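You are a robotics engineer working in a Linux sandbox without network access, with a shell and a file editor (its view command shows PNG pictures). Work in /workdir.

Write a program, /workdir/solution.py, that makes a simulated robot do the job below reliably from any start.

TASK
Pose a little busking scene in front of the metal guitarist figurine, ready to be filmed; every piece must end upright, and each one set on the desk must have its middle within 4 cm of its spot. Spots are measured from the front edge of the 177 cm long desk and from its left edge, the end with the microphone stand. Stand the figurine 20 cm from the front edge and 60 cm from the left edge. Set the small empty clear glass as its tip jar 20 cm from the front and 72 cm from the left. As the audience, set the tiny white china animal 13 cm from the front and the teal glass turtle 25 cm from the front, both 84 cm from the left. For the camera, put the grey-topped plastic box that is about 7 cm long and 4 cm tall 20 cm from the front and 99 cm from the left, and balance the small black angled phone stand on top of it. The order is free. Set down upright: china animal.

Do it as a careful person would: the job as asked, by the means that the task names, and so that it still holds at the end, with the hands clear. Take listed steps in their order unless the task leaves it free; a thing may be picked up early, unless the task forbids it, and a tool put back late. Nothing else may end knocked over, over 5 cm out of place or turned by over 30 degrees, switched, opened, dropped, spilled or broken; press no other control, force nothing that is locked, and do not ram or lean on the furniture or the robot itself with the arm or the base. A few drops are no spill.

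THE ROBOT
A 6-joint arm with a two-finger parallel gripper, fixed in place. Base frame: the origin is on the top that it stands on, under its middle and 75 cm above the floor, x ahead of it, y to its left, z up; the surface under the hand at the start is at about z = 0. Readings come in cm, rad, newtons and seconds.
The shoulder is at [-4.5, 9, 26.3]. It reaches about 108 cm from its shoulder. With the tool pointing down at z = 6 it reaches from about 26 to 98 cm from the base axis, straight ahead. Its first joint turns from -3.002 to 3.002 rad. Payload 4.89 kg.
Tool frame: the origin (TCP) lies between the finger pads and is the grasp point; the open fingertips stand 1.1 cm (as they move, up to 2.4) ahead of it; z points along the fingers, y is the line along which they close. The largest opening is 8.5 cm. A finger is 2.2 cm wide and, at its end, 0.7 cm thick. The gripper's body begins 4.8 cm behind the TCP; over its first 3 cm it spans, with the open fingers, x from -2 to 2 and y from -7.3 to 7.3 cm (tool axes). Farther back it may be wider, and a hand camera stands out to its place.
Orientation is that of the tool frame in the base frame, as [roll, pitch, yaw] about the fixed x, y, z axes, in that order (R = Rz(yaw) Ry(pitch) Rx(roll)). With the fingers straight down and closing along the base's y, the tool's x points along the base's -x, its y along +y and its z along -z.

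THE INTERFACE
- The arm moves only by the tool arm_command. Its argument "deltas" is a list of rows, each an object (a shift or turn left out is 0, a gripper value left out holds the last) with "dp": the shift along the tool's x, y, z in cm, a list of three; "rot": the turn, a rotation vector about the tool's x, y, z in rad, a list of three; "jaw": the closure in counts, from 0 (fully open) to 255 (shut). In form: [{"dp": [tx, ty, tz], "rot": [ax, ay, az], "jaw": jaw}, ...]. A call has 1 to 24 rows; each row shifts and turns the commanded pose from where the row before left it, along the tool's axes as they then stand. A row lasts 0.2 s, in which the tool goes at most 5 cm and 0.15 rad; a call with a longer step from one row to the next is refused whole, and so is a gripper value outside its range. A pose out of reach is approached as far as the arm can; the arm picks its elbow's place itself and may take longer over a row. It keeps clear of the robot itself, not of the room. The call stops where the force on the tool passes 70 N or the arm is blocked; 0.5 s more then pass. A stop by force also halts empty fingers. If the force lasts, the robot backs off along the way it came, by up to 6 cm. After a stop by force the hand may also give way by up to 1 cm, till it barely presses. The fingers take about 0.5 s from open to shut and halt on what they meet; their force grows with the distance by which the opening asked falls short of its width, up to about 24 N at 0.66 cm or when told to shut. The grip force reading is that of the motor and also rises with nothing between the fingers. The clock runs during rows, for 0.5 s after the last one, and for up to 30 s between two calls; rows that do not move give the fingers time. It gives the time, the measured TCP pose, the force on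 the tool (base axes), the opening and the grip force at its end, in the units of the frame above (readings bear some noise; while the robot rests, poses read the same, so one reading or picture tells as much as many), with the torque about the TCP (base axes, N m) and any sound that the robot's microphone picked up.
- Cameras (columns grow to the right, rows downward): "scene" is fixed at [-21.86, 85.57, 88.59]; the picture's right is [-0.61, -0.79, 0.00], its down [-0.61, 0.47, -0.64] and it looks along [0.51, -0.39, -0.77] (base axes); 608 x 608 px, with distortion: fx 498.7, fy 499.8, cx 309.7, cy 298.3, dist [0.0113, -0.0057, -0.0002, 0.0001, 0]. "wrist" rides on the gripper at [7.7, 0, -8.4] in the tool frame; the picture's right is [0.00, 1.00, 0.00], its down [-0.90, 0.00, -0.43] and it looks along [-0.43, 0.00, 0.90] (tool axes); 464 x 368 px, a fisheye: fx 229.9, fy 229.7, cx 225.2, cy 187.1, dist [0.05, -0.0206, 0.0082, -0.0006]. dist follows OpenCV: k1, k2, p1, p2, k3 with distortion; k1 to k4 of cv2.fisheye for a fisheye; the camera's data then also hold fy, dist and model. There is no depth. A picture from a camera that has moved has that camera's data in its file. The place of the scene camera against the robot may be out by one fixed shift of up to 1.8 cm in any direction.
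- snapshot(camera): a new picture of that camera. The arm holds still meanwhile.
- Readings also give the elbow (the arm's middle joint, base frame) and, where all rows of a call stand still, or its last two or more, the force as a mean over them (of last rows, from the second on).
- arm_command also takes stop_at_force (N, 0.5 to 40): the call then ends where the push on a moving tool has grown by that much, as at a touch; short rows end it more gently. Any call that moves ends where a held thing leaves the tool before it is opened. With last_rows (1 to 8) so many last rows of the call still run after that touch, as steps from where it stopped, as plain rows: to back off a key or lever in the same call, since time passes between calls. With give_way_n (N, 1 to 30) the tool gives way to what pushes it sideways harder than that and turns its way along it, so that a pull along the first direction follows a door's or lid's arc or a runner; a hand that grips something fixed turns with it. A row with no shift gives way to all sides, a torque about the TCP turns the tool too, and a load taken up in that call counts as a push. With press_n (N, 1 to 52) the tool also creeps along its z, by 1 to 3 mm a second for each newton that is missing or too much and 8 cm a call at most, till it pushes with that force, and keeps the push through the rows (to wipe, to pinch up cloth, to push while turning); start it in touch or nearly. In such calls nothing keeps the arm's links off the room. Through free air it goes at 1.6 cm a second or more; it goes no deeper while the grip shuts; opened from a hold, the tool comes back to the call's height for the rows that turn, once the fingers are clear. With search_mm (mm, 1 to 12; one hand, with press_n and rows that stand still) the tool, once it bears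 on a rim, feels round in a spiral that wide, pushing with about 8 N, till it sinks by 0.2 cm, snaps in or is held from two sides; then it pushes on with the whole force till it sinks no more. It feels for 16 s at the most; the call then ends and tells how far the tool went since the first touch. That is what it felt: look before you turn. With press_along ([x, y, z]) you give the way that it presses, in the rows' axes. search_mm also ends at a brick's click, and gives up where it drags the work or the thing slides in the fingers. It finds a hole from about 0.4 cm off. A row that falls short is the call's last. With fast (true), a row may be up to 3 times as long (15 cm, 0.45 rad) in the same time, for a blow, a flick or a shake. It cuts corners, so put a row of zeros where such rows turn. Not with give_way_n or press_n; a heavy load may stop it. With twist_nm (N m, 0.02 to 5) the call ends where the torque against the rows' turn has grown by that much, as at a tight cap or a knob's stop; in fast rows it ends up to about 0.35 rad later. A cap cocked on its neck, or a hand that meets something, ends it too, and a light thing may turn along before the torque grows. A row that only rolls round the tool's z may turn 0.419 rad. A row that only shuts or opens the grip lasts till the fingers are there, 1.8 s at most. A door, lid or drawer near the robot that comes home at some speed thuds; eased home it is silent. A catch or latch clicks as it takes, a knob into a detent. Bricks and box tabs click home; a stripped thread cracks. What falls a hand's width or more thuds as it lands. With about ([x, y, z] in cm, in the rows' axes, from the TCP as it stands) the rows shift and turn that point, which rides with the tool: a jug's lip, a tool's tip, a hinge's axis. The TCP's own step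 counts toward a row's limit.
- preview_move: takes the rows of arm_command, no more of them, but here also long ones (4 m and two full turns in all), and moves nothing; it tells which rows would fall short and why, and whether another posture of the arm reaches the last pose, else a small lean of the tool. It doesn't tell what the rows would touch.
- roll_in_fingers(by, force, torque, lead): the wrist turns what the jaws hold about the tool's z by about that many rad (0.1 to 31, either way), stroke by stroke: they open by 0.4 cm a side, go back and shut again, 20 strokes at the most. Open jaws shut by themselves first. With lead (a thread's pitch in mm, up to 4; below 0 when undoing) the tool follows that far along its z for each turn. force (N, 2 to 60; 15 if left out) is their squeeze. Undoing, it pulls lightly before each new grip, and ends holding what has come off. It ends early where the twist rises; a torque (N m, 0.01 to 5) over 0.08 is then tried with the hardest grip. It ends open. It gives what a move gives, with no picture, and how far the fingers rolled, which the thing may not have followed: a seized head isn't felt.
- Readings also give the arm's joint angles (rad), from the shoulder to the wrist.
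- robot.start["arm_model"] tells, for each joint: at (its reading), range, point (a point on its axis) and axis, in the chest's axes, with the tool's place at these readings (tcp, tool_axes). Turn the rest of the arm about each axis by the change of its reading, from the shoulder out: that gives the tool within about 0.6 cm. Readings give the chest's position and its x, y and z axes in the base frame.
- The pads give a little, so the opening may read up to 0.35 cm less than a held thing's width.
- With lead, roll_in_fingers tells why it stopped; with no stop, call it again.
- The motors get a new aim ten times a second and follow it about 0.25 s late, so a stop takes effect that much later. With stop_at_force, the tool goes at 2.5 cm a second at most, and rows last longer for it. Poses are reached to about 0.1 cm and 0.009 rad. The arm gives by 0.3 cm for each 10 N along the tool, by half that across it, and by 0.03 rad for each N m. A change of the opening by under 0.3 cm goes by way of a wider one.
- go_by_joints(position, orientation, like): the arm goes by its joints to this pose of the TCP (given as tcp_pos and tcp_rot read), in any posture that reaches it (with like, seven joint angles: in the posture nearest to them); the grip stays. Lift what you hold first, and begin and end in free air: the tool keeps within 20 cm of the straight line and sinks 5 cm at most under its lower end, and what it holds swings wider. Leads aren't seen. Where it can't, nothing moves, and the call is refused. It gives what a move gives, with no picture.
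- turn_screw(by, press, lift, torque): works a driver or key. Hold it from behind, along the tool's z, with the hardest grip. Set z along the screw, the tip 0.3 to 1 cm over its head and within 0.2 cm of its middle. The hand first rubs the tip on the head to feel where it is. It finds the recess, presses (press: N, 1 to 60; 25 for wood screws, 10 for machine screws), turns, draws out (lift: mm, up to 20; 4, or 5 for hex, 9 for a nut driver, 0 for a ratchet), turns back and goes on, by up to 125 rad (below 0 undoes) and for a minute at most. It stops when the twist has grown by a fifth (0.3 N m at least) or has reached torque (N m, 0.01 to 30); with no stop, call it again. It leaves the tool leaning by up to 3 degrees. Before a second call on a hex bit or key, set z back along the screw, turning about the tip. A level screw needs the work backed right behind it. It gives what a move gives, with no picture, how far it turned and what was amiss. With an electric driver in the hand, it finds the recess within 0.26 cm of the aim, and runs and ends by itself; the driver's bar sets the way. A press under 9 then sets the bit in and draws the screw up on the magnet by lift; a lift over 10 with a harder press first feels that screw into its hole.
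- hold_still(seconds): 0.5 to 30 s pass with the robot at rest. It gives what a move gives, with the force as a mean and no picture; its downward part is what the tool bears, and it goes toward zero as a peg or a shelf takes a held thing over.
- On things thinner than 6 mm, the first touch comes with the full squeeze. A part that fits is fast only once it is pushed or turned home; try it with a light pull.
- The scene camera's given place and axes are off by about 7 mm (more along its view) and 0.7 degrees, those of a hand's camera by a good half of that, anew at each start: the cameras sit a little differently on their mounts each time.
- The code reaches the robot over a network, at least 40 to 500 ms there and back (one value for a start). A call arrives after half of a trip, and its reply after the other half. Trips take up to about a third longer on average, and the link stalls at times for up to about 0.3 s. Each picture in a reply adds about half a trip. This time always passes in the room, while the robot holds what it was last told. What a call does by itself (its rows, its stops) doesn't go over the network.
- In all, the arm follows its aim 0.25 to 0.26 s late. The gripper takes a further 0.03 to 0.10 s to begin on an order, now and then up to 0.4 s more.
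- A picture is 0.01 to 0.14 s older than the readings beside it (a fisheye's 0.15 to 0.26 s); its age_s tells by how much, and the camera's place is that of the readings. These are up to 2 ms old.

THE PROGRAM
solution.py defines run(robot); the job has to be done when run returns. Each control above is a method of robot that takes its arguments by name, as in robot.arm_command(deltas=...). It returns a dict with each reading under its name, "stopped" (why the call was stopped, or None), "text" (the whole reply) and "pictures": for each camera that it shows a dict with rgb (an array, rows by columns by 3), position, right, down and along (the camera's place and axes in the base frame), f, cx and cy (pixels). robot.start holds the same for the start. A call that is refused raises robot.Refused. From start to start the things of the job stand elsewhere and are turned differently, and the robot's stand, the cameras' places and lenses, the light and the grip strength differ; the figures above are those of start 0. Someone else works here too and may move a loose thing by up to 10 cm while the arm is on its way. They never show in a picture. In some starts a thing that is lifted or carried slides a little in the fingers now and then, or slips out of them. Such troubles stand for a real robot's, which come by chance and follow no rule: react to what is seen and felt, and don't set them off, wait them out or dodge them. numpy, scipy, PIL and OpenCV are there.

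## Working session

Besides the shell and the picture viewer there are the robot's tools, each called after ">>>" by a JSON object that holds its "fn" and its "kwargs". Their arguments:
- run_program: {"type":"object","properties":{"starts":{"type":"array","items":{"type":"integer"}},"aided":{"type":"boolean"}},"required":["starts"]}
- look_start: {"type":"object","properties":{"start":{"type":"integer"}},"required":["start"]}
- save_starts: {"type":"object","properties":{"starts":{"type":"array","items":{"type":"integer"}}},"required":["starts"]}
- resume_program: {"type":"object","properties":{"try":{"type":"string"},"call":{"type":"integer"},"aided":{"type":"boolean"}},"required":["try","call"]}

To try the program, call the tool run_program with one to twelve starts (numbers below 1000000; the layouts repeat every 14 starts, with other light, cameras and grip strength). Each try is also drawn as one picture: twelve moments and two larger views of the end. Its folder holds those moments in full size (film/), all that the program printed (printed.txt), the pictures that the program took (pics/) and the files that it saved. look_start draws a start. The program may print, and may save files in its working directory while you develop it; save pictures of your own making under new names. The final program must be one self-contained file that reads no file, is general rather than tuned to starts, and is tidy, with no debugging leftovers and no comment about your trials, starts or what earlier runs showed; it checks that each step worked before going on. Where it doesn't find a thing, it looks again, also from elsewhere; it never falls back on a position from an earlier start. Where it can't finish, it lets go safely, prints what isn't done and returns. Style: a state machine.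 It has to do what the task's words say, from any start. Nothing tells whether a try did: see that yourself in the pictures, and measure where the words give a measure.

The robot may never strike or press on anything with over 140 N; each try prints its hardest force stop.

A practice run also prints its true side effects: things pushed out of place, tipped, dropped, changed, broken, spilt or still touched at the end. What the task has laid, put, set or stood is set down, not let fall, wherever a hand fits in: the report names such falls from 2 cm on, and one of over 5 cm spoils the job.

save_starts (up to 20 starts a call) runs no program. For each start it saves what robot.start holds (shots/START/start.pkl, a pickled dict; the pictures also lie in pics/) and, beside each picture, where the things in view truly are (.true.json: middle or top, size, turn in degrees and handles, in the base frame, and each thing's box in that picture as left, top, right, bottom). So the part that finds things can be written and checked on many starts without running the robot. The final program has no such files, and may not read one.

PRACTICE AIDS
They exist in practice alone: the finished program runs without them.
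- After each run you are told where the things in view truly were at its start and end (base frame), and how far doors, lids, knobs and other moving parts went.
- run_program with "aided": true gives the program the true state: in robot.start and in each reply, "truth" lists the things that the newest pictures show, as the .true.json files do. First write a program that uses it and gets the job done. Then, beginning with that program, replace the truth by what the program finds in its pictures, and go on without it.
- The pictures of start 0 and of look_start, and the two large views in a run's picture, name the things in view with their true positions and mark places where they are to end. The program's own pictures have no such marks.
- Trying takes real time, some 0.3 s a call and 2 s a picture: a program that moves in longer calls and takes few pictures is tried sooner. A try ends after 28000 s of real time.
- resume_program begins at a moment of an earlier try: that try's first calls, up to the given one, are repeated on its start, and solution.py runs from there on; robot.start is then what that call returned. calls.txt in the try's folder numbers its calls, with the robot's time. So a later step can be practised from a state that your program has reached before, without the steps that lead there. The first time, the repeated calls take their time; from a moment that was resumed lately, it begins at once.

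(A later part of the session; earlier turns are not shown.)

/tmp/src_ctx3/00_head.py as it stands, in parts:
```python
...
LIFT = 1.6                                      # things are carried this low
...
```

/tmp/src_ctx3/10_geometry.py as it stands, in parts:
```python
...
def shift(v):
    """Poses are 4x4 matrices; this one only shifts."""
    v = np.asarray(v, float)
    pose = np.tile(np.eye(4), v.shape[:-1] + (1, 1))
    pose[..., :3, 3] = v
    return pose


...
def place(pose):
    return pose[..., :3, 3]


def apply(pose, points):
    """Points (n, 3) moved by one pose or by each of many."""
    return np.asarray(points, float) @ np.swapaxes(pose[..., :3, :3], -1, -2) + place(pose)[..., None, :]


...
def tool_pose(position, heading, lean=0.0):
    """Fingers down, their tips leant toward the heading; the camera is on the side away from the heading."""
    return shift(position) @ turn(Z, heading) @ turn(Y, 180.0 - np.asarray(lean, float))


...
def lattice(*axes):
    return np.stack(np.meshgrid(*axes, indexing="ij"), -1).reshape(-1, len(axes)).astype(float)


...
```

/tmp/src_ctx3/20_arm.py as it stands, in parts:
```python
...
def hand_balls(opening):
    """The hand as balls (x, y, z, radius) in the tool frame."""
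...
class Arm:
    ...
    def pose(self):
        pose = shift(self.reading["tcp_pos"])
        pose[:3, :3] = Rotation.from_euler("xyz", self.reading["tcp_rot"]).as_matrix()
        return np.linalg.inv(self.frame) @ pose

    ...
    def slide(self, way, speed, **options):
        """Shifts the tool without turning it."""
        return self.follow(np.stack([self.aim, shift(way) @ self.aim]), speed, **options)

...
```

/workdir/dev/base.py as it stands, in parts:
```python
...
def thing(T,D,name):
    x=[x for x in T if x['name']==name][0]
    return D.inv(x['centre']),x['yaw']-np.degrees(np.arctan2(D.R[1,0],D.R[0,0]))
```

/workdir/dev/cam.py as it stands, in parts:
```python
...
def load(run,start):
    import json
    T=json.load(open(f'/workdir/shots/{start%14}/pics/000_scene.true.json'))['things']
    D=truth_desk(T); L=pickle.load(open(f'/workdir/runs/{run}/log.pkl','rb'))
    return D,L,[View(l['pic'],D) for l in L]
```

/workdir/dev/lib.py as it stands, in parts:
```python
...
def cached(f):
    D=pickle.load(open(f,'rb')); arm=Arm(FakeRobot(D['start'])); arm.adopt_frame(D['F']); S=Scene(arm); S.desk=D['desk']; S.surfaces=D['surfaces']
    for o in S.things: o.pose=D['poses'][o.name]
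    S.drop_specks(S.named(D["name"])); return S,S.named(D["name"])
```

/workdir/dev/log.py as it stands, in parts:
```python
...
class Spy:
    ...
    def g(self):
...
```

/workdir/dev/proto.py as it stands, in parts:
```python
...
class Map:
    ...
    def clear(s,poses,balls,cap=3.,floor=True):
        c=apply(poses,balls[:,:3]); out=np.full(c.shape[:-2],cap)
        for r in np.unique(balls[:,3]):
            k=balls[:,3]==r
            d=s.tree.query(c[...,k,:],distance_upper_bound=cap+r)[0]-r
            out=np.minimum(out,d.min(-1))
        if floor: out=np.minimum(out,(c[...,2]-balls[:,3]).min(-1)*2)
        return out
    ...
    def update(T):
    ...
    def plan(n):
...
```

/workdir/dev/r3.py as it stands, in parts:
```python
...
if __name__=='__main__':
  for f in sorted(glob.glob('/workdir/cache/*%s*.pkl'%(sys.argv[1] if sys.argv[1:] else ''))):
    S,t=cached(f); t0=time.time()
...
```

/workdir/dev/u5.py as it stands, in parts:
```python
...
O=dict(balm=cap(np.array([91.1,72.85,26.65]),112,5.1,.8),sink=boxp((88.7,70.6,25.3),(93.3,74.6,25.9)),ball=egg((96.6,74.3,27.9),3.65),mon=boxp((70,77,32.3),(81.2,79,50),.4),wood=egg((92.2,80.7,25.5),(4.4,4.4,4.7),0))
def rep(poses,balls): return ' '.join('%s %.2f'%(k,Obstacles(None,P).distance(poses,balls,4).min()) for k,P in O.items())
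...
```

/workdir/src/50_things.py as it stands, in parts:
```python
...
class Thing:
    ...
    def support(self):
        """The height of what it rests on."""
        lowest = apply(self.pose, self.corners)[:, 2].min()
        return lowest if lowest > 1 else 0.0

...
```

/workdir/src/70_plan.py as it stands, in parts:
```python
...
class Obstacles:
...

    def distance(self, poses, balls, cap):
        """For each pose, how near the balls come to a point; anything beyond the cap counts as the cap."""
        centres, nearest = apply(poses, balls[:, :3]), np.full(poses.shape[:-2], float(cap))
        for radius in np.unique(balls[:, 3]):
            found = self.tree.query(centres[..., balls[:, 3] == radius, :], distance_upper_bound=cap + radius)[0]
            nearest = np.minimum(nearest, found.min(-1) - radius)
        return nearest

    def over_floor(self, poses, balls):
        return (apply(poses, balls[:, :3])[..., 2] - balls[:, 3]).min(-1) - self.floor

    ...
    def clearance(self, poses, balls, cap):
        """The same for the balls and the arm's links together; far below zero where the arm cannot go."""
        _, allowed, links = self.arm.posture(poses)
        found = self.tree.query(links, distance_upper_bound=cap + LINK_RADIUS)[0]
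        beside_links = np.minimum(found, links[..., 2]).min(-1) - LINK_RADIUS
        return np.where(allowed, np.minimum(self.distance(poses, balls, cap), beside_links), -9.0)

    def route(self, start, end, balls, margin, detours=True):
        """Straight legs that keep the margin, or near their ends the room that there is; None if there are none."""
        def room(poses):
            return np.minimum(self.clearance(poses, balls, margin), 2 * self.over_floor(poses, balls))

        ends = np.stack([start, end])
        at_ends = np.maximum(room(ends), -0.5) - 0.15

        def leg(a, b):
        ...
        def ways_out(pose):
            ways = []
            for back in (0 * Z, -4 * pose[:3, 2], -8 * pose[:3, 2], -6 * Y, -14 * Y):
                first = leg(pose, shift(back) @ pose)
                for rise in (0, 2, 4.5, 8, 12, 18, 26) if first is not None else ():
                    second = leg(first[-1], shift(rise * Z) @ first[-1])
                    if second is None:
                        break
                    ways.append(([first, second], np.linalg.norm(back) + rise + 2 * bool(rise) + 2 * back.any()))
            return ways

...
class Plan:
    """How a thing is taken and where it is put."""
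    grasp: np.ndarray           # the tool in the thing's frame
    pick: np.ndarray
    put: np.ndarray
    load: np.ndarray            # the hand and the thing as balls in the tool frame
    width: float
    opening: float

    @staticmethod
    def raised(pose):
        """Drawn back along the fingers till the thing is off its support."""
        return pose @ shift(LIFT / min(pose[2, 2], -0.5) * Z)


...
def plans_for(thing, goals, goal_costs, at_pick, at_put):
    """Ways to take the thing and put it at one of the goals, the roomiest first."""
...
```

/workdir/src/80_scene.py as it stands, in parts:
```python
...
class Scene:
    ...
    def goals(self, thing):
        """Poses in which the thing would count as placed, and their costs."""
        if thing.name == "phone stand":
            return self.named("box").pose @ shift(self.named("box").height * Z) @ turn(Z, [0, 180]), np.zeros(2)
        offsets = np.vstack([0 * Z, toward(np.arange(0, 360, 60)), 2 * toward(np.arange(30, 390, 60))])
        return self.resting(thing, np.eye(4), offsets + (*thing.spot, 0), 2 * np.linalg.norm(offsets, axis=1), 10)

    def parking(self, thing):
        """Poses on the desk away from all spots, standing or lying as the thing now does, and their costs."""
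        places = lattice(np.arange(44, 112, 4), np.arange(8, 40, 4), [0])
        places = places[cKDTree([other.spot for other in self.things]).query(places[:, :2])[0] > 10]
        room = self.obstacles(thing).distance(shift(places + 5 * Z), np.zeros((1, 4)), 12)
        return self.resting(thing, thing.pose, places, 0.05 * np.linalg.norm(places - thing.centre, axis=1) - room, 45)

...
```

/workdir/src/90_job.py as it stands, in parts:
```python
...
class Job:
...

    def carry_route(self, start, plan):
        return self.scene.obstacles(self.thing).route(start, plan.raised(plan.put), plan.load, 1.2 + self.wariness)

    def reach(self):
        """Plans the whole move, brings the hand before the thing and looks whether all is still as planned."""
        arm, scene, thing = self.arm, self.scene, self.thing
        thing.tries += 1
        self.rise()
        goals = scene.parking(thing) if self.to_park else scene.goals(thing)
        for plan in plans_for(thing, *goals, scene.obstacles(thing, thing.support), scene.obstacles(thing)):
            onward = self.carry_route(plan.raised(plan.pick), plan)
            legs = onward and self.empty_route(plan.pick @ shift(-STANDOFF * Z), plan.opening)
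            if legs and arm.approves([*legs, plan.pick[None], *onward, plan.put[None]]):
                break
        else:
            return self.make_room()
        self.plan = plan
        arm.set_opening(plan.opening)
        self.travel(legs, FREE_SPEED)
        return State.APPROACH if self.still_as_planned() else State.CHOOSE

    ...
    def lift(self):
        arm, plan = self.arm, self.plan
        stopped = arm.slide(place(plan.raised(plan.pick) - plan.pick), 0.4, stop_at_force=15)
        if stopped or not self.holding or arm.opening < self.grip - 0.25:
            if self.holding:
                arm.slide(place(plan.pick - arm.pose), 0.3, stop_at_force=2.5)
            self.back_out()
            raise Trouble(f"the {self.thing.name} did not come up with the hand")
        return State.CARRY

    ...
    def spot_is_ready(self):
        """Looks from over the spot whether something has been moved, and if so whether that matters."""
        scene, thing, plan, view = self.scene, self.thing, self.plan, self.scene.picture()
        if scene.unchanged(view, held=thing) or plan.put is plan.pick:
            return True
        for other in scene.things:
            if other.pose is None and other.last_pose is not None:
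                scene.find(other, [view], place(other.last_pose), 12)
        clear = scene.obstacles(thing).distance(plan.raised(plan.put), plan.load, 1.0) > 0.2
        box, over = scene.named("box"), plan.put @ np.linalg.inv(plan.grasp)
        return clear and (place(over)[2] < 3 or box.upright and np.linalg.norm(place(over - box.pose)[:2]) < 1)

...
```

```bash
cd /workdir; python3 - <<'E'
p='src/70_plan.py'; s=open(p).read()
s=s.replace('''    def route(self, start, end''','''    def raised(self, pose, balls):
        """The end of the short straight rise that gets a load clear soonest; back along the fingers if that will do."""
        slants = -tool_pose(0 * Z, *lattice(range(0, 360, 30), (15, 30, 45)).T)[:, :3, 2]
        ways = np.vstack([-pose[:3, 2] * [1, 1, 0] - min(pose[2, 2], -0.5) * Z, Z, slants])
        runs = shift((ways / ways[:, 2:])[:, None] * np.linspace(0, 3 * LIFT, 10)[:, None]) @ pose
        lack = 1.4 - self.clearance(runs, balls, 1.4)
        best = np.argmin((lack ** 2).sum(1) + 0.3 * (np.arange(len(ways)) > 0))
        return runs[best, 3 + np.argmin(np.maximum(lack[best, 3:], 0.2))]

    def route(self, start, end''')
s=s.replace('''    opening: float

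    @staticmethod
    def raised(pose):
        """Drawn back along the fingers till the thing is off its support."""
        return pose @ shift(LIFT / min(pose[2, 2], -0.5) * Z)
''','''    opening: float
''')
s=s.replace("for back in (0 * Z, -4 * pose[:3, 2], -8 * pose[:3, 2], -6 * Y, -14 * Y):","for back in (0 * Z, -4 * pose[:3, 2], -8 * pose[:3, 2], -6 * Y, -14 * Y, 5 * Z - 6 * Y):")
open(p,'w').write(s)
p='src/90_job.py'; s=open(p).read()
s=s.replace('''    def carry_route(self, start, plan):
        return self.scene.obstacles(self.thing).route(start, plan.raised(plan.put), plan.load, 1.2 + self.wariness)
''','''    def raised(self, pose, plan):
        return self.scene.obstacles(self.thing).raised(pose, plan.load)

    def carry_route(self, start, plan):
        obstacles = self.scene.obstacles(self.thing)
        return obstacles.route(start, self.raised(plan.put, plan), plan.load, 1.2 + self.wariness)
''')
s=s.replace("self.carry_route(plan.raised(plan.pick), plan)","self.carry_route(self.raised(plan.pick, plan), plan)")
s=s.replace("arm.slide(place(plan.raised(plan.pick) - plan.pick), 0.4","arm.slide(place(self.raised(plan.pick, plan) - plan.pick), 0.4")
s=s.replace("distance(plan.raised(plan.put), plan.load, 1.0)","distance(self.arm.aim, plan.load, 1.0)")
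open(p,'w').write(s)
E
grep -n "raised" src/*.py; cat > dev/u6.py <<'E'
from u5 import *
import q6
for f in sorted(glob.glob('/workdir/cache/*%s*.pkl'%sys.argv[1])):
    S,t=cached(f); p=next(plans_for(t,*(S.goals(t) if t.upright else S.parking(t)),S.obstacles(t,t.support),S.obstacles(t)),None)
    if p is None: print(f,'no plan'); continue
    ob=S.obstacles(t); nb=len(hand_balls(p.width)); t0=time.time()
    a,b=ob.raised(p.pick,p.load),ob.raised(p.put,p.load); t1=time.time(); legs=ob.route(a,b,p.load,1.2)
    print(f[15:],'z',p.pick[:3,2],'lift',place(a-p.pick),'hover',place(b-p.put),'%.1fs %.1fs'%(t1-t0,time.time()-t1),[place(l[-1]-l[0]).round().tolist() for l in legs])
    poses=np.concatenate([shift(np.linspace(0,1,9)[:,None]*place(a-p.pick))@p.pick,*legs])
    if t.name!='turtle': O.clear(); O.update(q6.TRUEO)
    print('   hand',rep(poses,p.load[:nb]),'| load',rep(poses[3:],p.load[nb:]))
E
cd dev; export OMP_NUM_THREADS=1; (python3 u6.py turtle > /tmp/a0 2>&1 & python3 u6.py animal > /tmp/a1 2>&1; wait); cat /tmp/a0 /tmp/a1
```

```text
src/70_plan.py:36:    def raised(self, pose, balls):
src/80_scene.py:63:        raised = self.surfaces[:, 2] > thing.support + 0.8
src/80_scene.py:64:        near = np.flatnonzero(raised & (cKDTree(thing.surface).query(self.surfaces)[0] < 3))
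src/80_scene.py:65:        counts = cKDTree(self.surfaces[raised]).query_ball_point(self.surfaces[near], 1.5, return_length=True)
src/80_scene.py:70:        """The height at which most of the raised surfaces lie."""
src/90_job.py:186:    def raised(self, pose, plan):
src/90_job.py:187:        return self.scene.obstacles(self.thing).raised(pose, plan.load)
src/90_job.py:191:        return obstacles.route(start, self.raised(plan.put, plan), plan.load, 1.2 + self.wariness)
src/90_job.py:200:            onward = self.carry_route(self.raised(plan.pick, plan), plan)
src/90_job.py:282:        stopped = arm.slide(place(self.raised(plan.pick, plan) - plan.pick), 0.4, stop_at_force=15)
013_start2_turtle_0.pkl z [-0.63 -0.13 -0.77] lift [ 1.87 -1.08  3.73] hover [-1.03  0.86  1.6 ] 0.2s 0.4s [[0.0, -14.0, 0.0], [-2.0, -34.0, -26.0]]
   hand balm 2.71 sink 2.30 ball 0.93 mon 0.46 wood 0.03 | load balm 0.36 sink 0.86 ball 2.21 mon 1.26 wood 0.83
015_start14_turtle_0.pkl z [-0.63 -0.13 -0.77] lift [ 0.  -4.8  4.8] hover [1.03 0.86 1.6 ] 0.2s 0.0s [[2.0, -45.0, -27.0]]
   hand balm 2.61 sink 2.19 ball 0.88 mon 0.52 wood -0.06 | load balm 0.67 sink 1.14 ball 3.75 mon 2.55 wood 2.31
015_start17_turtle_0.pkl z [-0.63 -0.13 -0.77] lift [ 0.   -4.27  4.27] hover [1.03 0.86 1.6 ] 0.2s 0.5s [[0.0, -6.0, 0.0], [2.0, -39.0, -27.0]]
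   hand balm 2.42 sink 1.99 ball 0.59 mon 0.75 wood 0.01 | load balm 0.58 sink 1.01 ball 3.82 mon 2.53 wood 2.19
019_start10_turtle_0.pkl z [-0.63 -0.13 -0.77] lift [ 0.92 -1.6   3.2 ] hover [1.03 0.86 1.6 ] 0.2s 0.3s [[0.0, -6.0, 0.0], [1.0, -42.0, -26.0]]
   hand balm 2.75 sink 2.33 ball 0.94 mon 0.49 wood 0.08 | load balm 0.44 sink 0.98 ball 2.94 mon 1.62 wood 1.19
019_start4_turtle_0.pkl z [-0.63 -0.13 -0.77] lift [ 1.08 -1.87  3.73] hover [1.03 0.86 1.6 ] 0.3s 0.5s [[0.0, -6.0, 0.0], [1.0, -42.0, -26.0]]
   hand balm 2.66 sink 2.23 ball 0.88 mon 0.56 wood 0.02 | load balm 0.36 sink 0.97 ball 2.87 mon 1.63 wood 1.21
019_start5_turtle_0.pkl z [-0.63 -0.13 -0.77] lift [ 1.08 -1.87  3.73] hover [1.03 0.86 1.6 ] 0.4s 0.5s [[0.0, -6.0, 0.0], [1.0, -42.0, -26.0]]
   hand balm 2.65 sink 2.23 ball 0.90 mon 0.50 wood -0.00 | load balm 0.38 sink 1.05 ball 2.85 mon 1.53 wood 1.15
020_start8_turtle_0.pkl z [-0.63 -0.13 -0.77] lift [ 0.   -4.27  4.27] hover [1.03 0.86 1.6 ] 0.3s 0.5s [[0.0, -6.0, 0.0], [2.0, -39.0, -27.0]]
   hand balm 2.46 sink 2.02 ball 0.64 mon 0.69 wood -0.05 | load balm 0.60 sink 0.98 ball 3.87 mon 2.56 wood 2.24
013_start0_animal_0.pkl z [-0.7   0.32 -0.64] lift [ 2.31 -1.06  2.13] hover [1.9 0.2 1.6] 0.2s 0.2s [[0.0, -6.0, 0.0], [24.0, -52.0, -26.0]]
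   hand riser 0.09 mon 0.72 pipe 4.00 | load riser 1.49 mon 4.00 pipe 4.00
013_start2_animal_0.pkl z [-0.29  0.58 -0.77] lift [ 0.6 -1.2  1.6] hover [ 1.21 -0.59  1.6 ] 0.2s 0.4s [[0.0, -6.0, 0.0], [35.0, -52.0, -26.0]]
   hand riser 1.03 mon 4.00 pipe 0.54 | load riser 2.39 mon 4.00 pipe 1.69
013_start2_animal_6.pkl z [-0.17  0.47 -0.87] lift [-1.23 -2.13  4.27] hover [ 0.83 -0.4   1.6 ] 0.1s 0.4s [[0.0, -6.0, 0.0], [-1.0, -61.0, -20.0], [0.0, 0.0, -8.0]]
   hand riser 0.16 mon 0.79 pipe 1.80 | load riser 0.71 mon 1.51 pipe 4.00
013_start9_animal_0.pkl z [-0.74  0.35 -0.57] lift [ 2.07 -0.97  1.6 ] hover [-2.2  -0.63  1.6 ] 0.1s 0.5s [[17.0, -59.0, -17.0], [0.0, 0.0, -8.0]]
   hand riser 0.09 mon 1.14 pipe 4.00 | load riser 1.36 mon 4.00 pipe 4.00
015_start14_animal_0.pkl z [-0.69  0.33 -0.64] lift [ 1.73 -0.81  1.6 ] hover [-1.9 -0.2  1.6] 0.1s 0.5s [[0.0, -6.0, 0.0], [18.0, -52.0, -17.0], [0.0, 0.0, -8.0]]
   hand riser 0.17 mon 0.95 pipe 4.00 | load riser 1.37 mon 4.00 pipe 4.00
015_start14_animal_14.pkl z [-0.36  0.61 -0.71] lift [ 0.82 -1.37  1.6 ] hover [ 1.46 -0.65  1.6 ] 0.1s 0.5s [[0.0, -6.0, 0.0], [22.0, -53.0, -25.0]]
   hand riser 2.54 mon 3.86 pipe 4.00 | load riser 3.93 mon 4.00 pipe 4.00
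015_start14_animal_28.pkl z [-0.    0.34 -0.94] lift [ 0.01 -0.78  2.13] hover [ 0.01 -0.58  1.6 ] 0.1s 0.3s [[0.0, -6.0, 0.0], [14.0, -30.0, -26.0]]
   hand riser 0.99 mon 1.99 pipe 4.00 | load riser 2.64 mon 3.88 pipe 4.00
015_start17_animal_0.pkl z [-0.56  0.32 -0.77] lift [ 1.39 -0.8   1.6 ] hover [1.32 0.23 1.6 ] 0.1s 0.3s [[0.0, 0.0, 2.0], [24.0, -58.0, -27.0]]
   hand riser 0.06 mon 1.18 pipe 4.00 | load riser 1.23 mon 4.00 pipe 4.00
```

```bash
cd /workdir; python3 - <<'E'
p='src/90_job.py'; s=open(p).read()
s=s.replace('''        return self.scene.obstacles(self.thing).raised(pose, plan.load)
''','''        floor = apply(pose @ np.linalg.inv(plan.grasp), self.thing.corners)[:, 2].min()
        return self.scene.obstacles(self.thing, floor).raised(pose, plan.load)
''')
open(p,'w').write(s)
p='dev/u6.py'; s=open(p).read()
s=s.replace("a,b=ob.raised(p.pick,p.load),","a,b=S.obstacles(t,t.support).raised(p.pick,p.load),")
s=s.replace("'| load',rep(poses[3:],p.load[nb:]))","'| load',rep(poses[1:],p.load[nb:]),'| at pick',rep(poses[:1],p.load[nb:])[:10])")
open(p,'w').write(s)
E
cd dev; export OMP_NUM_THREADS=1; (python3 u6.py turtle > /tmp/a0 2>&1 & python3 u6.py animal > /tmp/a1 2>&1; wait); cat /tmp/a0 /tmp/a1
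```

```text
013_start2_turtle_0.pkl z [-0.63 -0.13 -0.77] lift [ 1.87 -1.08  3.73] hover [-1.03  0.86  1.6 ] 0.3s 0.5s [[0.0, -14.0, 0.0], [-2.0, -34.0, -26.0]]
   hand balm 2.71 sink 2.30 ball 0.93 mon 0.46 wood 0.03 | load balm 0.36 sink 0.86 ball 2.21 mon 1.26 wood 0.63 | at pick balm 1.02 
015_start14_turtle_0.pkl z [-0.63 -0.13 -0.77] lift [ 0.  -4.8  4.8] hover [1.03 0.86 1.6 ] 0.4s 0.0s [[2.0, -45.0, -27.0]]
   hand balm 2.61 sink 2.19 ball 0.88 mon 0.52 wood -0.06 | load balm 0.46 sink 0.71 ball 3.75 mon 2.55 wood 1.06 | at pick balm 1.01 
015_start17_turtle_0.pkl z [-0.63 -0.13 -0.77] lift [ 0.   -4.27  4.27] hover [1.03 0.86 1.6 ] 0.2s 0.6s [[0.0, -6.0, 0.0], [2.0, -39.0, -27.0]]
   hand balm 2.42 sink 1.99 ball 0.59 mon 0.75 wood 0.01 | load balm 0.47 sink 0.73 ball 3.82 mon 2.53 wood 1.09 | at pick balm 1.00 
019_start10_turtle_0.pkl z [-0.63 -0.13 -0.77] lift [ 0.92 -1.6   3.2 ] hover [1.03 0.86 1.6 ] 0.4s 0.5s [[0.0, -6.0, 0.0], [1.0, -42.0, -26.0]]
   hand balm 2.75 sink 2.33 ball 0.94 mon 0.49 wood 0.08 | load balm 0.44 sink 0.98 ball 2.94 mon 1.62 wood 0.79 | at pick balm 0.98 
019_start4_turtle_0.pkl z [-0.63 -0.13 -0.77] lift [ 1.08 -1.87  3.73] hover [1.03 0.86 1.6 ] 0.4s 0.6s [[0.0, -6.0, 0.0], [1.0, -42.0, -26.0]]
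   hand balm 2.66 sink 2.23 ball 0.88 mon 0.56 wood 0.02 | load balm 0.36 sink 0.93 ball 2.87 mon 1.63 wood 0.75 | at pick balm 0.95 
019_start5_turtle_0.pkl z [-0.63 -0.13 -0.77] lift [ 1.08 -1.87  3.73] hover [1.03 0.86 1.6 ] 0.3s 0.4s [[0.0, -6.0, 0.0], [1.0, -42.0, -26.0]]
   hand balm 2.65 sink 2.23 ball 0.90 mon 0.50 wood -0.00 | load balm 0.38 sink 1.02 ball 2.85 mon 1.53 wood 0.68 | at pick balm 1.00 
020_start8_turtle_0.pkl z [-0.63 -0.13 -0.77] lift [ 0.   -4.27  4.27] hover [1.03 0.86 1.6 ] 0.4s 0.9s [[0.0, -6.0, 0.0], [2.0, -39.0, -27.0]]
   hand balm 2.46 sink 2.02 ball 0.64 mon 0.69 wood -0.05 | load balm 0.50 sink 0.70 ball 3.87 mon 2.56 wood 1.16 | at pick balm 1.03 
013_start0_animal_0.pkl z [-0.7   0.32 -0.64] lift [ 2.31 -1.06  2.13] hover [1.9 0.2 1.6] 0.2s 0.6s [[0.0, -6.0, 0.0], [24.0, -52.0, -26.0]]
   hand riser 0.09 mon 0.72 pipe 4.00 | load riser 0.98 mon 4.00 pipe 4.00 | at pick riser 0.72
013_start2_animal_0.pkl z [-0.29  0.58 -0.77] lift [ 0.6 -1.2  1.6] hover [ 1.21 -0.59  1.6 ] 0.2s 0.5s [[0.0, -6.0, 0.0], [35.0, -52.0, -26.0]]
   hand riser 1.03 mon 4.00 pipe 0.54 | load riser 2.39 mon 4.00 pipe 1.50 | at pick riser 2.72
013_start2_animal_6.pkl z [-0.17  0.47 -0.87] lift [-1.23 -2.13  4.27] hover [ 0.83 -0.4   1.6 ] 0.2s 0.4s [[0.0, -6.0, 0.0], [-1.0, -61.0, -20.0], [0.0, 0.0, -8.0]]
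   hand riser 0.16 mon 0.79 pipe 1.80 | load riser 0.71 mon 1.51 pipe 4.00 | at pick riser 1.68
013_start9_animal_0.pkl z [-0.74  0.35 -0.57] lift [ 2.07 -0.97  1.6 ] hover [-2.2  -0.63  1.6 ] 0.2s 0.8s [[17.0, -59.0, -17.0], [0.0, 0.0, -8.0]]
   hand riser 0.09 mon 1.14 pipe 4.00 | load riser 0.90 mon 4.00 pipe 4.00 | at pick riser 0.67
015_start14_animal_0.pkl z [-0.69  0.33 -0.64] lift [ 1.73 -0.81  1.6 ] hover [-1.9 -0.2  1.6] 0.2s 0.8s [[0.0, -6.0, 0.0], [18.0, -52.0, -17.0], [0.0, 0.0, -8.0]]
   hand riser 0.17 mon 0.95 pipe 4.00 | load riser 0.99 mon 4.00 pipe 4.00 | at pick riser 0.80
015_start14_animal_14.pkl z [-0.36  0.61 -0.71] lift [ 0.82 -1.37  1.6 ] hover [ 1.46 -0.65  1.6 ] 0.2s 0.6s [[0.0, -6.0, 0.0], [22.0, -53.0, -25.0]]
   hand riser 2.54 mon 3.86 pipe 4.00 | load riser 3.79 mon 4.00 pipe 4.00 | at pick riser 3.73
015_start14_animal_28.pkl z [-0.    0.34 -0.94] lift [ 0.  -1.6  1.6] hover [ 0.01 -0.58  1.6 ] 0.1s 0.2s [[0.0, -6.0, 0.0], [14.0, -30.0, -25.0]]
   hand riser 0.99 mon 1.99 pipe 4.00 | load riser 2.62 mon 4.00 pipe 4.00 | at pick riser 2.92
015_start17_animal_0.pkl z [-0.56  0.32 -0.77] lift [ 1.39 -0.8   1.6 ] hover [1.32 0.23 1.6 ] 0.2s 0.4s [[0.0, 0.0, 2.0], [24.0, -58.0, -27.0]]
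   hand riser 0.06 mon 1.18 pipe 4.00 | load riser 0.93 mon 4.00 pipe 4.00 | at pick riser 0.78
```

```bash
cd /workdir; python3 - <<'E'
p='src/70_plan.py'; s=open(p).read()
old=s[s.index("    def distance("):s.index("    def over_floor")]
s=s.replace(old,'''    def gaps(self, poses, balls, cap):
        """For each pose and ball, how near it comes to a point; anything beyond the cap counts as the cap."""
        centres, gaps = apply(poses, balls[:, :3]), np.empty(poses.shape[:-2] + (len(balls),))
        for radius in np.unique(balls[:, 3]):
            same = balls[:, 3] == radius
            gaps[..., same] = self.tree.query(centres[..., same, :], distance_upper_bound=cap + radius)[0] - radius
        return np.minimum(gaps, cap)

    def distance(self, poses, balls, cap):
        return self.gaps(poses, balls, cap).min(-1)

''')
old=s[s.index("        lack = 1.4"):s.index("    def route(")]
s=s.replace(old,'''        gaps = self.gaps(runs, balls, 1.5)
        risks = ((1.5 - gaps[:, 1:]) ** 6).sum((1, 2)) + 1
        best = np.argmin(risks * np.where(np.arange(len(ways)) > 0, 1.3, 1))
        return runs[best, 3 + np.argmax(np.minimum(gaps[best, 3:].min(-1), 1.2))]

''')
open(p,'w').write(s)
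E
cd dev; export OMP_NUM_THREADS=1; (python3 u6.py turtle > /tmp/a0 2>&1 & python3 u6.py animal > /tmp/a1 2>&1; wait); cat /tmp/a0 /tmp/a1 | cut -c1-170
```

```text
013_start2_turtle_0.pkl z [-0.63 -0.13 -0.77] lift [ 1.87 -1.08  3.73] hover [-1.03  0.86  1.6 ] 0.3s 0.6s [[0.0, -14.0, 0.0], [-2.0, -34.0, -26.0]]
   hand balm 2.71 sink 2.30 ball 0.93 mon 0.46 wood 0.03 | load balm 0.36 sink 0.86 ball 2.21 mon 1.26 wood 0.63 | at pick balm 1.02 
015_start14_turtle_0.pkl z [-0.63 -0.13 -0.77] lift [ 0.  -4.8  4.8] hover [1.03 0.86 1.6 ] 0.4s 0.0s [[2.0, -45.0, -27.0]]
   hand balm 2.61 sink 2.19 ball 0.88 mon 0.52 wood -0.06 | load balm 0.46 sink 0.71 ball 3.75 mon 2.55 wood 1.06 | at pick balm 1.01 
015_start17_turtle_0.pkl z [-0.63 -0.13 -0.77] lift [ 0.   -4.27  4.27] hover [1.03 0.86 1.6 ] 0.3s 0.8s [[0.0, -6.0, 0.0], [2.0, -39.0, -27.0]]
   hand balm 2.42 sink 1.99 ball 0.59 mon 0.75 wood 0.01 | load balm 0.47 sink 0.73 ball 3.82 mon 2.53 wood 1.09 | at pick balm 1.00 
019_start10_turtle_0.pkl z [-0.63 -0.13 -0.77] lift [ 0.92 -1.6   3.2 ] hover [1.03 0.86 1.6 ] 0.4s 0.5s [[0.0, -6.0, 0.0], [1.0, -42.0, -26.0]]
   hand balm 2.75 sink 2.33 ball 0.94 mon 0.49 wood 0.08 | load balm 0.44 sink 0.98 ball 2.94 mon 1.62 wood 0.79 | at pick balm 0.98 
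019_start4_turtle_0.pkl z [-0.63 -0.13 -0.77] lift [ 1.08 -1.87  3.73] hover [1.03 0.86 1.6 ] 0.4s 0.4s [[0.0, -6.0, 0.0], [1.0, -42.0, -26.0]]
   hand balm 2.66 sink 2.23 ball 0.88 mon 0.56 wood 0.02 | load balm 0.36 sink 0.93 ball 2.87 mon 1.63 wood 0.75 | at pick balm 0.95 
019_start5_turtle_0.pkl z [-0.63 -0.13 -0.77] lift [ 0.  -4.8  4.8] hover [1.03 0.86 1.6 ] 0.3s 0.0s [[2.0, -45.0, -27.0]]
   hand balm 2.65 sink 2.23 ball 0.90 mon 0.50 wood -0.00 | load balm 0.47 sink 0.76 ball 3.74 mon 2.46 wood 1.03 | at pick balm 1.00 
020_start8_turtle_0.pkl z [-0.63 -0.13 -0.77] lift [ 0.   -4.27  4.27] hover [1.03 0.86 1.6 ] 0.2s 0.5s [[0.0, -6.0, 0.0], [2.0, -39.0, -27.0]]
   hand balm 2.46 sink 2.02 ball 0.64 mon 0.69 wood -0.05 | load balm 0.50 sink 0.70 ball 3.87 mon 2.56 wood 1.16 | at pick balm 1.03 
013_start0_animal_0.pkl z [-0.7   0.32 -0.64] lift [ 2.31 -1.06  2.13] hover [1.9 0.2 1.6] 0.1s 0.3s [[0.0, -6.0, 0.0], [24.0, -52.0, -26.0]]
   hand riser 0.09 mon 0.72 pipe 4.00 | load riser 0.98 mon 4.00 pipe 4.00 | at pick riser 0.72
013_start2_animal_0.pkl z [-0.29  0.58 -0.77] lift [ 0.6 -1.2  1.6] hover [ 1.21 -0.59  1.6 ] 0.1s 0.4s [[0.0, -6.0, 0.0], [35.0, -52.0, -26.0]]
   hand riser 1.03 mon 4.00 pipe 0.54 | load riser 2.39 mon 4.00 pipe 1.50 | at pick riser 2.72
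013_start2_animal_6.pkl z [-0.17  0.47 -0.87] lift [-1.23 -2.13  4.27] hover [ 0.83 -0.4   1.6 ] 0.2s 0.7s [[0.0, -6.0, 0.0], [-1.0, -61.0, -20.0], [0.0, 0.0, -8.0]]
   hand riser 0.16 mon 0.79 pipe 1.80 | load riser 0.71 mon 1.51 pipe 4.00 | at pick riser 1.68
013_start9_animal_0.pkl z [-0.74  0.35 -0.57] lift [ 2.07 -0.97  1.6 ] hover [-2.2  -0.63  1.6 ] 0.1s 0.5s [[17.0, -59.0, -17.0], [0.0, 0.0, -8.0]]
   hand riser 0.09 mon 1.14 pipe 4.00 | load riser 0.90 mon 4.00 pipe 4.00 | at pick riser 0.67
015_start14_animal_0.pkl z [-0.69  0.33 -0.64] lift [ 1.73 -0.81  1.6 ] hover [-1.9 -0.2  1.6] 0.1s 0.4s [[0.0, -6.0, 0.0], [18.0, -52.0, -17.0], [0.0, 0.0, -8.0]]
   hand riser 0.17 mon 0.95 pipe 4.00 | load riser 0.99 mon 4.00 pipe 4.00 | at pick riser 0.80
015_start14_animal_14.pkl z [-0.36  0.61 -0.71] lift [ 0.82 -1.37  1.6 ] hover [ 1.46 -0.65  1.6 ] 0.1s 0.3s [[0.0, -6.0, 0.0], [22.0, -53.0, -25.0]]
   hand riser 2.54 mon 3.86 pipe 4.00 | load riser 3.79 mon 4.00 pipe 4.00 | at pick riser 3.73
015_start14_animal_28.pkl z [-0.    0.34 -0.94] lift [ 0.  -1.6  1.6] hover [ 0.01 -0.58  1.6 ] 0.1s 0.3s [[0.0, -6.0, 0.0], [14.0, -30.0, -25.0]]
   hand riser 0.99 mon 1.99 pipe 4.00 | load riser 2.62 mon 4.00 pipe 4.00 | at pick riser 2.92
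015_start17_animal_0.pkl z [-0.56  0.32 -0.77] lift [ 1.39 -0.8   1.6 ] hover [1.32 0.23 1.6 ] 0.1s 0.2s [[0.0, 0.0, 2.0], [24.0, -58.0, -27.0]]
   hand riser 0.06 mon 1.18 pipe 4.00 | load riser 0.93 mon 4.00 pipe 4.00 | at pick riser 0.78
```

```bash
cd /workdir; cat > dev/u7.py <<'E'
from u5 import *
S,t=cached('/workdir/cache/019_start4_turtle_0.pkl'); p=next(plans_for(t,*S.goals(t),S.obstacles(t,t.support),S.obstacles(t))); ob=S.obstacles(t,t.support); nb=len(hand_balls(p.width))
for w in ([0,0,1],[0,-.27,1],[0,-.58,1],[0,-1,1],[.29,-.5,1],[-.29,-.5,1]):
    runs=shift(np.outer(np.linspace(0,4.8,10),w))@p.pick; g=ob.gaps(runs,p.load,1.5); k=np.unravel_index(np.argmin(g[1:]),g[1:].shape); c=apply(runs[k[0]+1],p.load[k[1]:k[1]+1,:3])[0]
    print(w,g.min(1),'ball',p.load[k[1]],k[1]<nb,'pt',ob.tree.data[ob.tree.query(c)[1]]); print('      hand',rep(runs,p.load[:nb]),'| load',rep(runs[1:],p.load[nb:]))
E
cd dev; python3 u7.py
```

```text
[0, 0, 1] [ 0.51  0.49  0.51  0.51  0.51  0.44  0.16 -0.08 -0.1  -0.07] ball [3.05 2.07 0.47 0.2 ] False pt [79.65 76.65 32.18]
      hand balm 2.66 sink 2.23 ball 0.90 mon 0.25 wood 0.02 | load balm 0.92 sink 1.29 ball 4.00 mon -0.13 wood 0.75
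[0, -0.27, 1] [0.51 0.59 0.69 0.77 0.87 0.68 0.47 0.37 0.17 0.02] ball [ 0.6   3.95 -1.23  0.5 ] True pt [81.74 77.71 32.55]
      hand balm 2.66 sink 2.23 ball 0.90 mon 0.25 wood 0.02 | load balm 0.82 sink 1.19 ball 3.83 mon 0.42 wood 0.82
[0, -0.58, 1] [0.51 0.7  0.82 0.83 0.83 0.43 0.26 0.41 0.3  0.21] ball [ 0.6   3.95 -0.43  0.5 ] True pt [81.4  76.82 32.07]
      hand balm 2.66 sink 2.23 ball 0.90 mon 0.55 wood 0.02 | load balm 0.69 sink 0.96 ball 3.74 mon 1.60 wood 0.91
[0, -1, 1] [0.51 0.69 0.61 0.6  0.65 0.56 0.53 0.49 0.81 1.1 ] ball [ 0.5   5.55 -3.23  0.95] True pt [81.78 77.42 32.48]
      hand balm 2.66 sink 2.23 ball 0.87 mon 0.56 wood 0.02 | load balm 0.43 sink 0.69 ball 3.76 mon 2.58 wood 1.06
[0.29, -0.5, 1] [0.51 0.78 0.63 0.54 0.46 0.78 1.2  1.34 1.16 1.02] ball [-5.14 -0.3  -3.39  0.2 ] False pt [89.83 75.03 27.2 ]
      hand balm 2.66 sink 2.23 ball 0.88 mon 0.56 wood 0.02 | load balm 0.35 sink 0.91 ball 2.87 mon 1.63 wood 0.76
[-0.29, -0.5, 1] [ 0.51  0.56  0.55  0.61  0.44 -0.04 -0.6  -0.54 -0.55 -0.51] ball [ 1.3   3.95 -2.93  0.7 ] True pt [81.74 77.71 32.55]
      hand balm 2.66 sink 2.23 ball 0.90 mon -0.42 wood 0.02 | load balm 0.87 sink 1.17 ball 4.00 mon 1.14 wood 1.01
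```

```bash
cd /workdir; sed -i 's/np.linspace(0, 3 \* LIFT, 10)\[:, None\]/np.arange(5)[:, None] * LIFT \/ 3/' src/70_plan.py; sed -n 36,50p src/70_plan.py; cd dev; export OMP_NUM_THREADS=1; (python3 u6.py turtle > /tmp/a0 2>&1 & python3 u6.py animal > /tmp/a1 2>&1; wait); cat /tmp/a0 /tmp/a1 | cut -c1-170
```

```text
        beside_links = np.minimum(found, links[..., 2]).min(-1) - LINK_RADIUS
        return np.where(allowed, np.minimum(self.distance(poses, balls, cap), beside_links), -9.0)

    def raised(self, pose, balls):
        """The end of the short straight rise that gets a load clear soonest; back along the fingers if that will do."""
        slants = -tool_pose(0 * Z, *lattice(range(0, 360, 30), (15, 30, 45)).T)[:, :3, 2]
        ways = np.vstack([-pose[:3, 2] * [1, 1, 0] - min(pose[2, 2], -0.5) * Z, Z, slants])
        runs = shift((ways / ways[:, 2:])[:, None] * np.arange(5)[:, None] * LIFT / 3) @ pose
        gaps = self.gaps(runs, balls, 1.5)
        risks = ((1.5 - gaps[:, 1:]) ** 6).sum((1, 2)) + 1
        best = np.argmin(risks * np.where(np.arange(len(ways)) > 0, 1.3, 1))
        return runs[best, 3 + np.argmax(np.minimum(gaps[best, 3:].min(-1), 1.2))]

    def route(self, start, end, balls, margin, detours=True):
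        """Straight legs that keep the margin, or near their ends the room that there is; None if there are none."""
Traceback (most recent call last):
  File "/workdir/dev/u6.py", line 8, in <module>
    print(f[15:],'z',p.pick[:3,2],'lift',place(a-p.pick),'hover',place(b-p.put),'%.1fs %.1fs'%(t1-t0,time.time()-t1),[place(l[-1]-l[0]).round().tolist() for l in legs])
                                                                                                                                                                  ^^^^
TypeError: 'NoneType' object is not iterable
013_start0_animal_0.pkl z [-0.7   0.32 -0.64] lift [ 2.31 -1.06  2.13] hover [1.9 0.2 1.6] 0.1s 0.3s [[0.0, -6.0, 0.0], [24.0, -52.0, -26.0]]
   hand riser 0.09 mon 0.72 pipe 4.00 | load riser 0.98 mon 4.00 pipe 4.00 | at pick riser 0.72
013_start2_animal_0.pkl z [-0.29  0.58 -0.77] lift [ 0.6 -1.2  1.6] hover [ 1.21 -0.59  1.6 ] 0.1s 0.4s [[0.0, -6.0, 0.0], [35.0, -52.0, -26.0]]
   hand riser 1.03 mon 4.00 pipe 0.54 | load riser 2.39 mon 4.00 pipe 1.50 | at pick riser 2.72
013_start2_animal_6.pkl z [-0.17  0.47 -0.87] lift [-1.85 -1.07  2.13] hover [ 0.83 -0.4   1.6 ] 0.1s 0.3s [[1.0, -2.0, 3.0], [-1.0, -67.0, -21.0], [0.0, 0.0, -8.0]]
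   hand riser 0.16 mon 0.79 pipe 0.82 | load riser 1.03 mon 1.59 pipe 4.00 | at pick riser 1.68
013_start9_animal_0.pkl z [-0.74  0.35 -0.57] lift [ 2.07 -0.97  1.6 ] hover [-2.2  -0.63  1.6 ] 0.1s 0.5s [[17.0, -59.0, -17.0], [0.0, 0.0, -8.0]]
   hand riser 0.09 mon 1.14 pipe 4.00 | load riser 0.90 mon 4.00 pipe 4.00 | at pick riser 0.67
015_start14_animal_0.pkl z [-0.69  0.33 -0.64] lift [ 1.73 -0.81  1.6 ] hover [-1.9 -0.2  1.6] 0.1s 0.8s [[0.0, -6.0, 0.0], [18.0, -52.0, -17.0], [0.0, 0.0, -8.0]]
   hand riser 0.17 mon 0.95 pipe 4.00 | load riser 0.99 mon 4.00 pipe 4.00 | at pick riser 0.80
015_start14_animal_14.pkl z [-0.36  0.61 -0.71] lift [ 0.82 -1.37  1.6 ] hover [ 1.46 -0.65  1.6 ] 0.1s 0.6s [[0.0, -6.0, 0.0], [22.0, -53.0, -25.0]]
   hand riser 2.54 mon 3.86 pipe 4.00 | load riser 3.79 mon 4.00 pipe 4.00 | at pick riser 3.73
015_start14_animal_28.pkl z [-0.    0.34 -0.94] lift [ 0.  -1.6  1.6] hover [ 0.01 -0.58  1.6 ] 0.1s 0.3s [[0.0, -6.0, 0.0], [14.0, -30.0, -25.0]]
   hand riser 0.99 mon 1.99 pipe 4.00 | load riser 2.62 mon 4.00 pipe 4.00 | at pick riser 2.92
015_start17_animal_0.pkl z [-0.56  0.32 -0.77] lift [ 1.39 -0.8   1.6 ] hover [1.32 0.23 1.6 ] 0.1s 0.3s [[0.0, 0.0, 2.0], [24.0, -58.0, -27.0]]
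   hand riser 0.06 mon 1.18 pipe 4.00 | load riser 0.93 mon 4.00 pipe 4.00 | at pick riser 0.78
```

```bash
cd /workdir; python3 - <<'E'
p='src/70_plan.py'; s=open(p).read()
old=s[s.index("    def raised("):s.index("    def route(")]
s=s.replace(old,'''    def way_up(self, pose, balls):
        """Small steps, each to the roomiest place, till a load is off its support and clear of its neighbours."""
        steps = -0.5 * tool_pose(0 * Z, *lattice(range(0, 360, 30), range(0, 76, 15)).T)[:, :3, 2]
        poses, room, height = [pose], 0.0, 0.0
        while len(poses) < 16 and (height < LIFT - 0.15 or room < 1.2):
            ways = steps[steps[:, 2] > 0.35 * (height < LIFT - 0.15)]
            gaps = self.gaps(shift(ways) @ poses[-1], balls, 1.5)
            best = np.argmin(((1.5 - gaps) ** 6).sum(1) - 0.1 * ways[:, 2])
            poses.append(shift(ways[best]) @ poses[-1])
            room, height = gaps[best].min(), height + ways[best, 2]
        return np.array(poses)

''')
open(p,'w').write(s)
p='dev/u6.py'; s=open(p).read()
s=s.replace("a,b=S.obstacles(t,t.support).raised(p.pick,p.load),ob.raised(p.put,p.load)","up=S.obstacles(t,t.support).way_up(p.pick,p.load); a,b=up[-1],ob.way_up(p.put,p.load)[-1]")
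s=s.replace("shift(np.linspace(0,1,9)[:,None]*place(a-p.pick))@p.pick","up").replace("legs=ob.route(a,b,p.load,1.2)","legs=ob.route(a,b,p.load,1.2) or []")
open(p,'w').write(s)
E
cd dev; export OMP_NUM_THREADS=1; (python3 u6.py turtle > /tmp/a0 2>&1 & python3 u6.py animal > /tmp/a1 2>&1; wait); cat /tmp/a0 /tmp/a1 | cut -c1-170
```

```text
013_start2_turtle_0.pkl z [-0.63 -0.13 -0.77] lift [ 2.34 -2.39  5.78] hover [0.  0.  1.5] 0.6s 0.5s [[-3.0, -46.0, -25.0], [2.0, -2.0, -3.0]]
   hand balm 2.45 sink 2.30 ball 0.96 mon 0.46 wood 0.03 | load balm 0.79 sink 1.05 ball 2.55 mon 1.21 wood 0.52 | at pick balm 1.02 
015_start14_turtle_0.pkl z [-0.63 -0.13 -0.77] lift [ 0.7  -1.7   3.63] hover [0.  0.  1.5] 0.4s 0.5s [[0.0, -6.0, 0.0], [1.0, -43.0, -26.0]]
   hand balm 2.61 sink 2.19 ball 0.89 mon 0.52 wood -0.06 | load balm 0.79 sink 1.06 ball 3.18 mon 1.32 wood 1.02 | at pick balm 1.01 
015_start17_turtle_0.pkl z [-0.63 -0.13 -0.77] lift [ 0.71 -1.87  3.63] hover [0.  0.  1.5] 0.3s 0.5s [[0.0, -6.0, 0.0], [1.0, -42.0, -26.0]]
   hand balm 2.42 sink 1.99 ball 0.59 mon 0.75 wood 0.01 | load balm 0.84 sink 1.18 ball 3.24 mon 1.33 wood 1.01 | at pick balm 1.00 
019_start10_turtle_0.pkl z [-0.63 -0.13 -0.77] lift [ 2.71 -2.17  6.03] hover [0.  0.  1.5] 0.7s 0.0s [[-1.0, -48.0, -29.0]]
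   hand balm 2.75 sink 2.33 ball 0.92 mon 0.49 wood 0.08 | load balm 0.67 sink 0.94 ball 2.23 mon 1.33 wood 0.97 | at pick balm 0.98 
019_start4_turtle_0.pkl z [-0.63 -0.13 -0.77] lift [ 2.46 -2.5   5.99] hover [0.  0.  1.5] 0.8s 0.0s [[-1.0, -48.0, -29.0]]
   hand balm 2.66 sink 2.23 ball 0.85 mon 0.56 wood 0.02 | load balm 0.66 sink 0.94 ball 2.44 mon 1.31 wood 0.80 | at pick balm 0.95 
019_start5_turtle_0.pkl z [-0.63 -0.13 -0.77] lift [ 2.48 -2.48  5.83] hover [0.  0.  1.5] 0.7s 0.0s [[-1.0, -48.0, -29.0]]
   hand balm 2.65 sink 2.23 ball 0.90 mon 0.50 wood -0.00 | load balm 0.79 sink 1.09 ball 2.33 mon 1.29 wood 0.80 | at pick balm 1.00 
020_start8_turtle_0.pkl z [-0.63 -0.13 -0.77] lift [ 1.15 -2.13  4.39] hover [0.  0.  1.5] 0.4s 0.5s [[0.0, -6.0, 0.0], [0.0, -42.0, -27.0]]
   hand balm 2.46 sink 2.02 ball 0.64 mon 0.69 wood -0.05 | load balm 0.96 sink 1.14 ball 3.19 mon 1.42 wood 1.08 | at pick balm 1.03 
013_start0_animal_0.pkl z [-0.7   0.32 -0.64] lift [ 1.01 -0.92  1.9 ] hover [0.  0.  1.5] 0.1s 0.5s [[0.0, -6.0, 0.0], [23.0, -53.0, -26.0]]
   hand riser 0.09 mon 0.72 pipe 4.00 | load riser 1.07 mon 4.00 pipe 4.00 | at pick riser 0.72
013_start2_animal_0.pkl z [-0.29  0.58 -0.77] lift [ 0.44 -0.25  2.4 ] hover [0.  0.  1.5] 0.1s 0.6s [[0.0, -6.0, 0.0], [34.0, -52.0, -26.0]]
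   hand riser 1.03 mon 4.00 pipe 0.54 | load riser 2.35 mon 4.00 pipe 1.64 | at pick riser 2.72
013_start2_animal_6.pkl z [-0.17  0.47 -0.87] lift [-1.5  -1.63  3.73] hover [0.  0.  1.5] 0.3s 0.4s [[0.0, -6.0, 5.0], [-1.0, -61.0, -25.0], [0.0, 0.0, -8.0]]
   hand riser 0.16 mon 0.71 pipe 0.98 | load riser 0.94 mon 1.47 pipe 4.00 | at pick riser 1.68
013_start9_animal_0.pkl z [-0.74  0.35 -0.57] lift [ 0.84 -0.73  1.99] hover [0.  0.  1.5] 0.1s 0.8s [[21.0, -59.0, -18.0], [0.0, 0.0, -8.0]]
   hand riser 0.09 mon 1.14 pipe 4.00 | load riser 1.02 mon 4.00 pipe 4.00 | at pick riser 0.67
015_start14_animal_0.pkl z [-0.69  0.33 -0.64] lift [ 0.97 -0.61  2.03] hover [0.  0.  1.5] 0.1s 0.5s [[20.0, -58.0, -21.0], [0.0, 0.0, -4.0]]
   hand riser 0.17 mon 0.95 pipe 4.00 | load riser 1.15 mon 4.00 pipe 4.00 | at pick riser 0.80
015_start14_animal_14.pkl z [-0.36  0.61 -0.71] lift [0.  0.  1.5] hover [0.  0.  1.5] 0.1s 0.4s [[0.0, -6.0, 0.0], [21.0, -54.0, -25.0]]
   hand riser 2.29 mon 3.55 pipe 4.00 | load riser 3.58 mon 4.00 pipe 4.00 | at pick riser 3.73
015_start14_animal_28.pkl z [-0.    0.34 -0.94] lift [-0.3  -0.52  1.79] hover [0.  0.  1.5] 0.1s 0.3s [[0.0, -6.0, 0.0], [14.0, -30.0, -26.0]]
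   hand riser 0.99 mon 1.99 pipe 4.00 | load riser 2.33 mon 3.98 pipe 4.00 | at pick riser 2.92
015_start17_animal_0.pkl z [-0.56  0.32 -0.77] lift [ 0.97 -0.35  1.56] hover [0.  0.  1.5] 0.1s 0.3s [[0.0, 0.0, 2.0], [23.0, -59.0, -28.0]]
   hand riser 0.06 mon 1.18 pipe 4.00 | load riser 1.12 mon 4.00 pipe 4.00 | at pick riser 0.78
```

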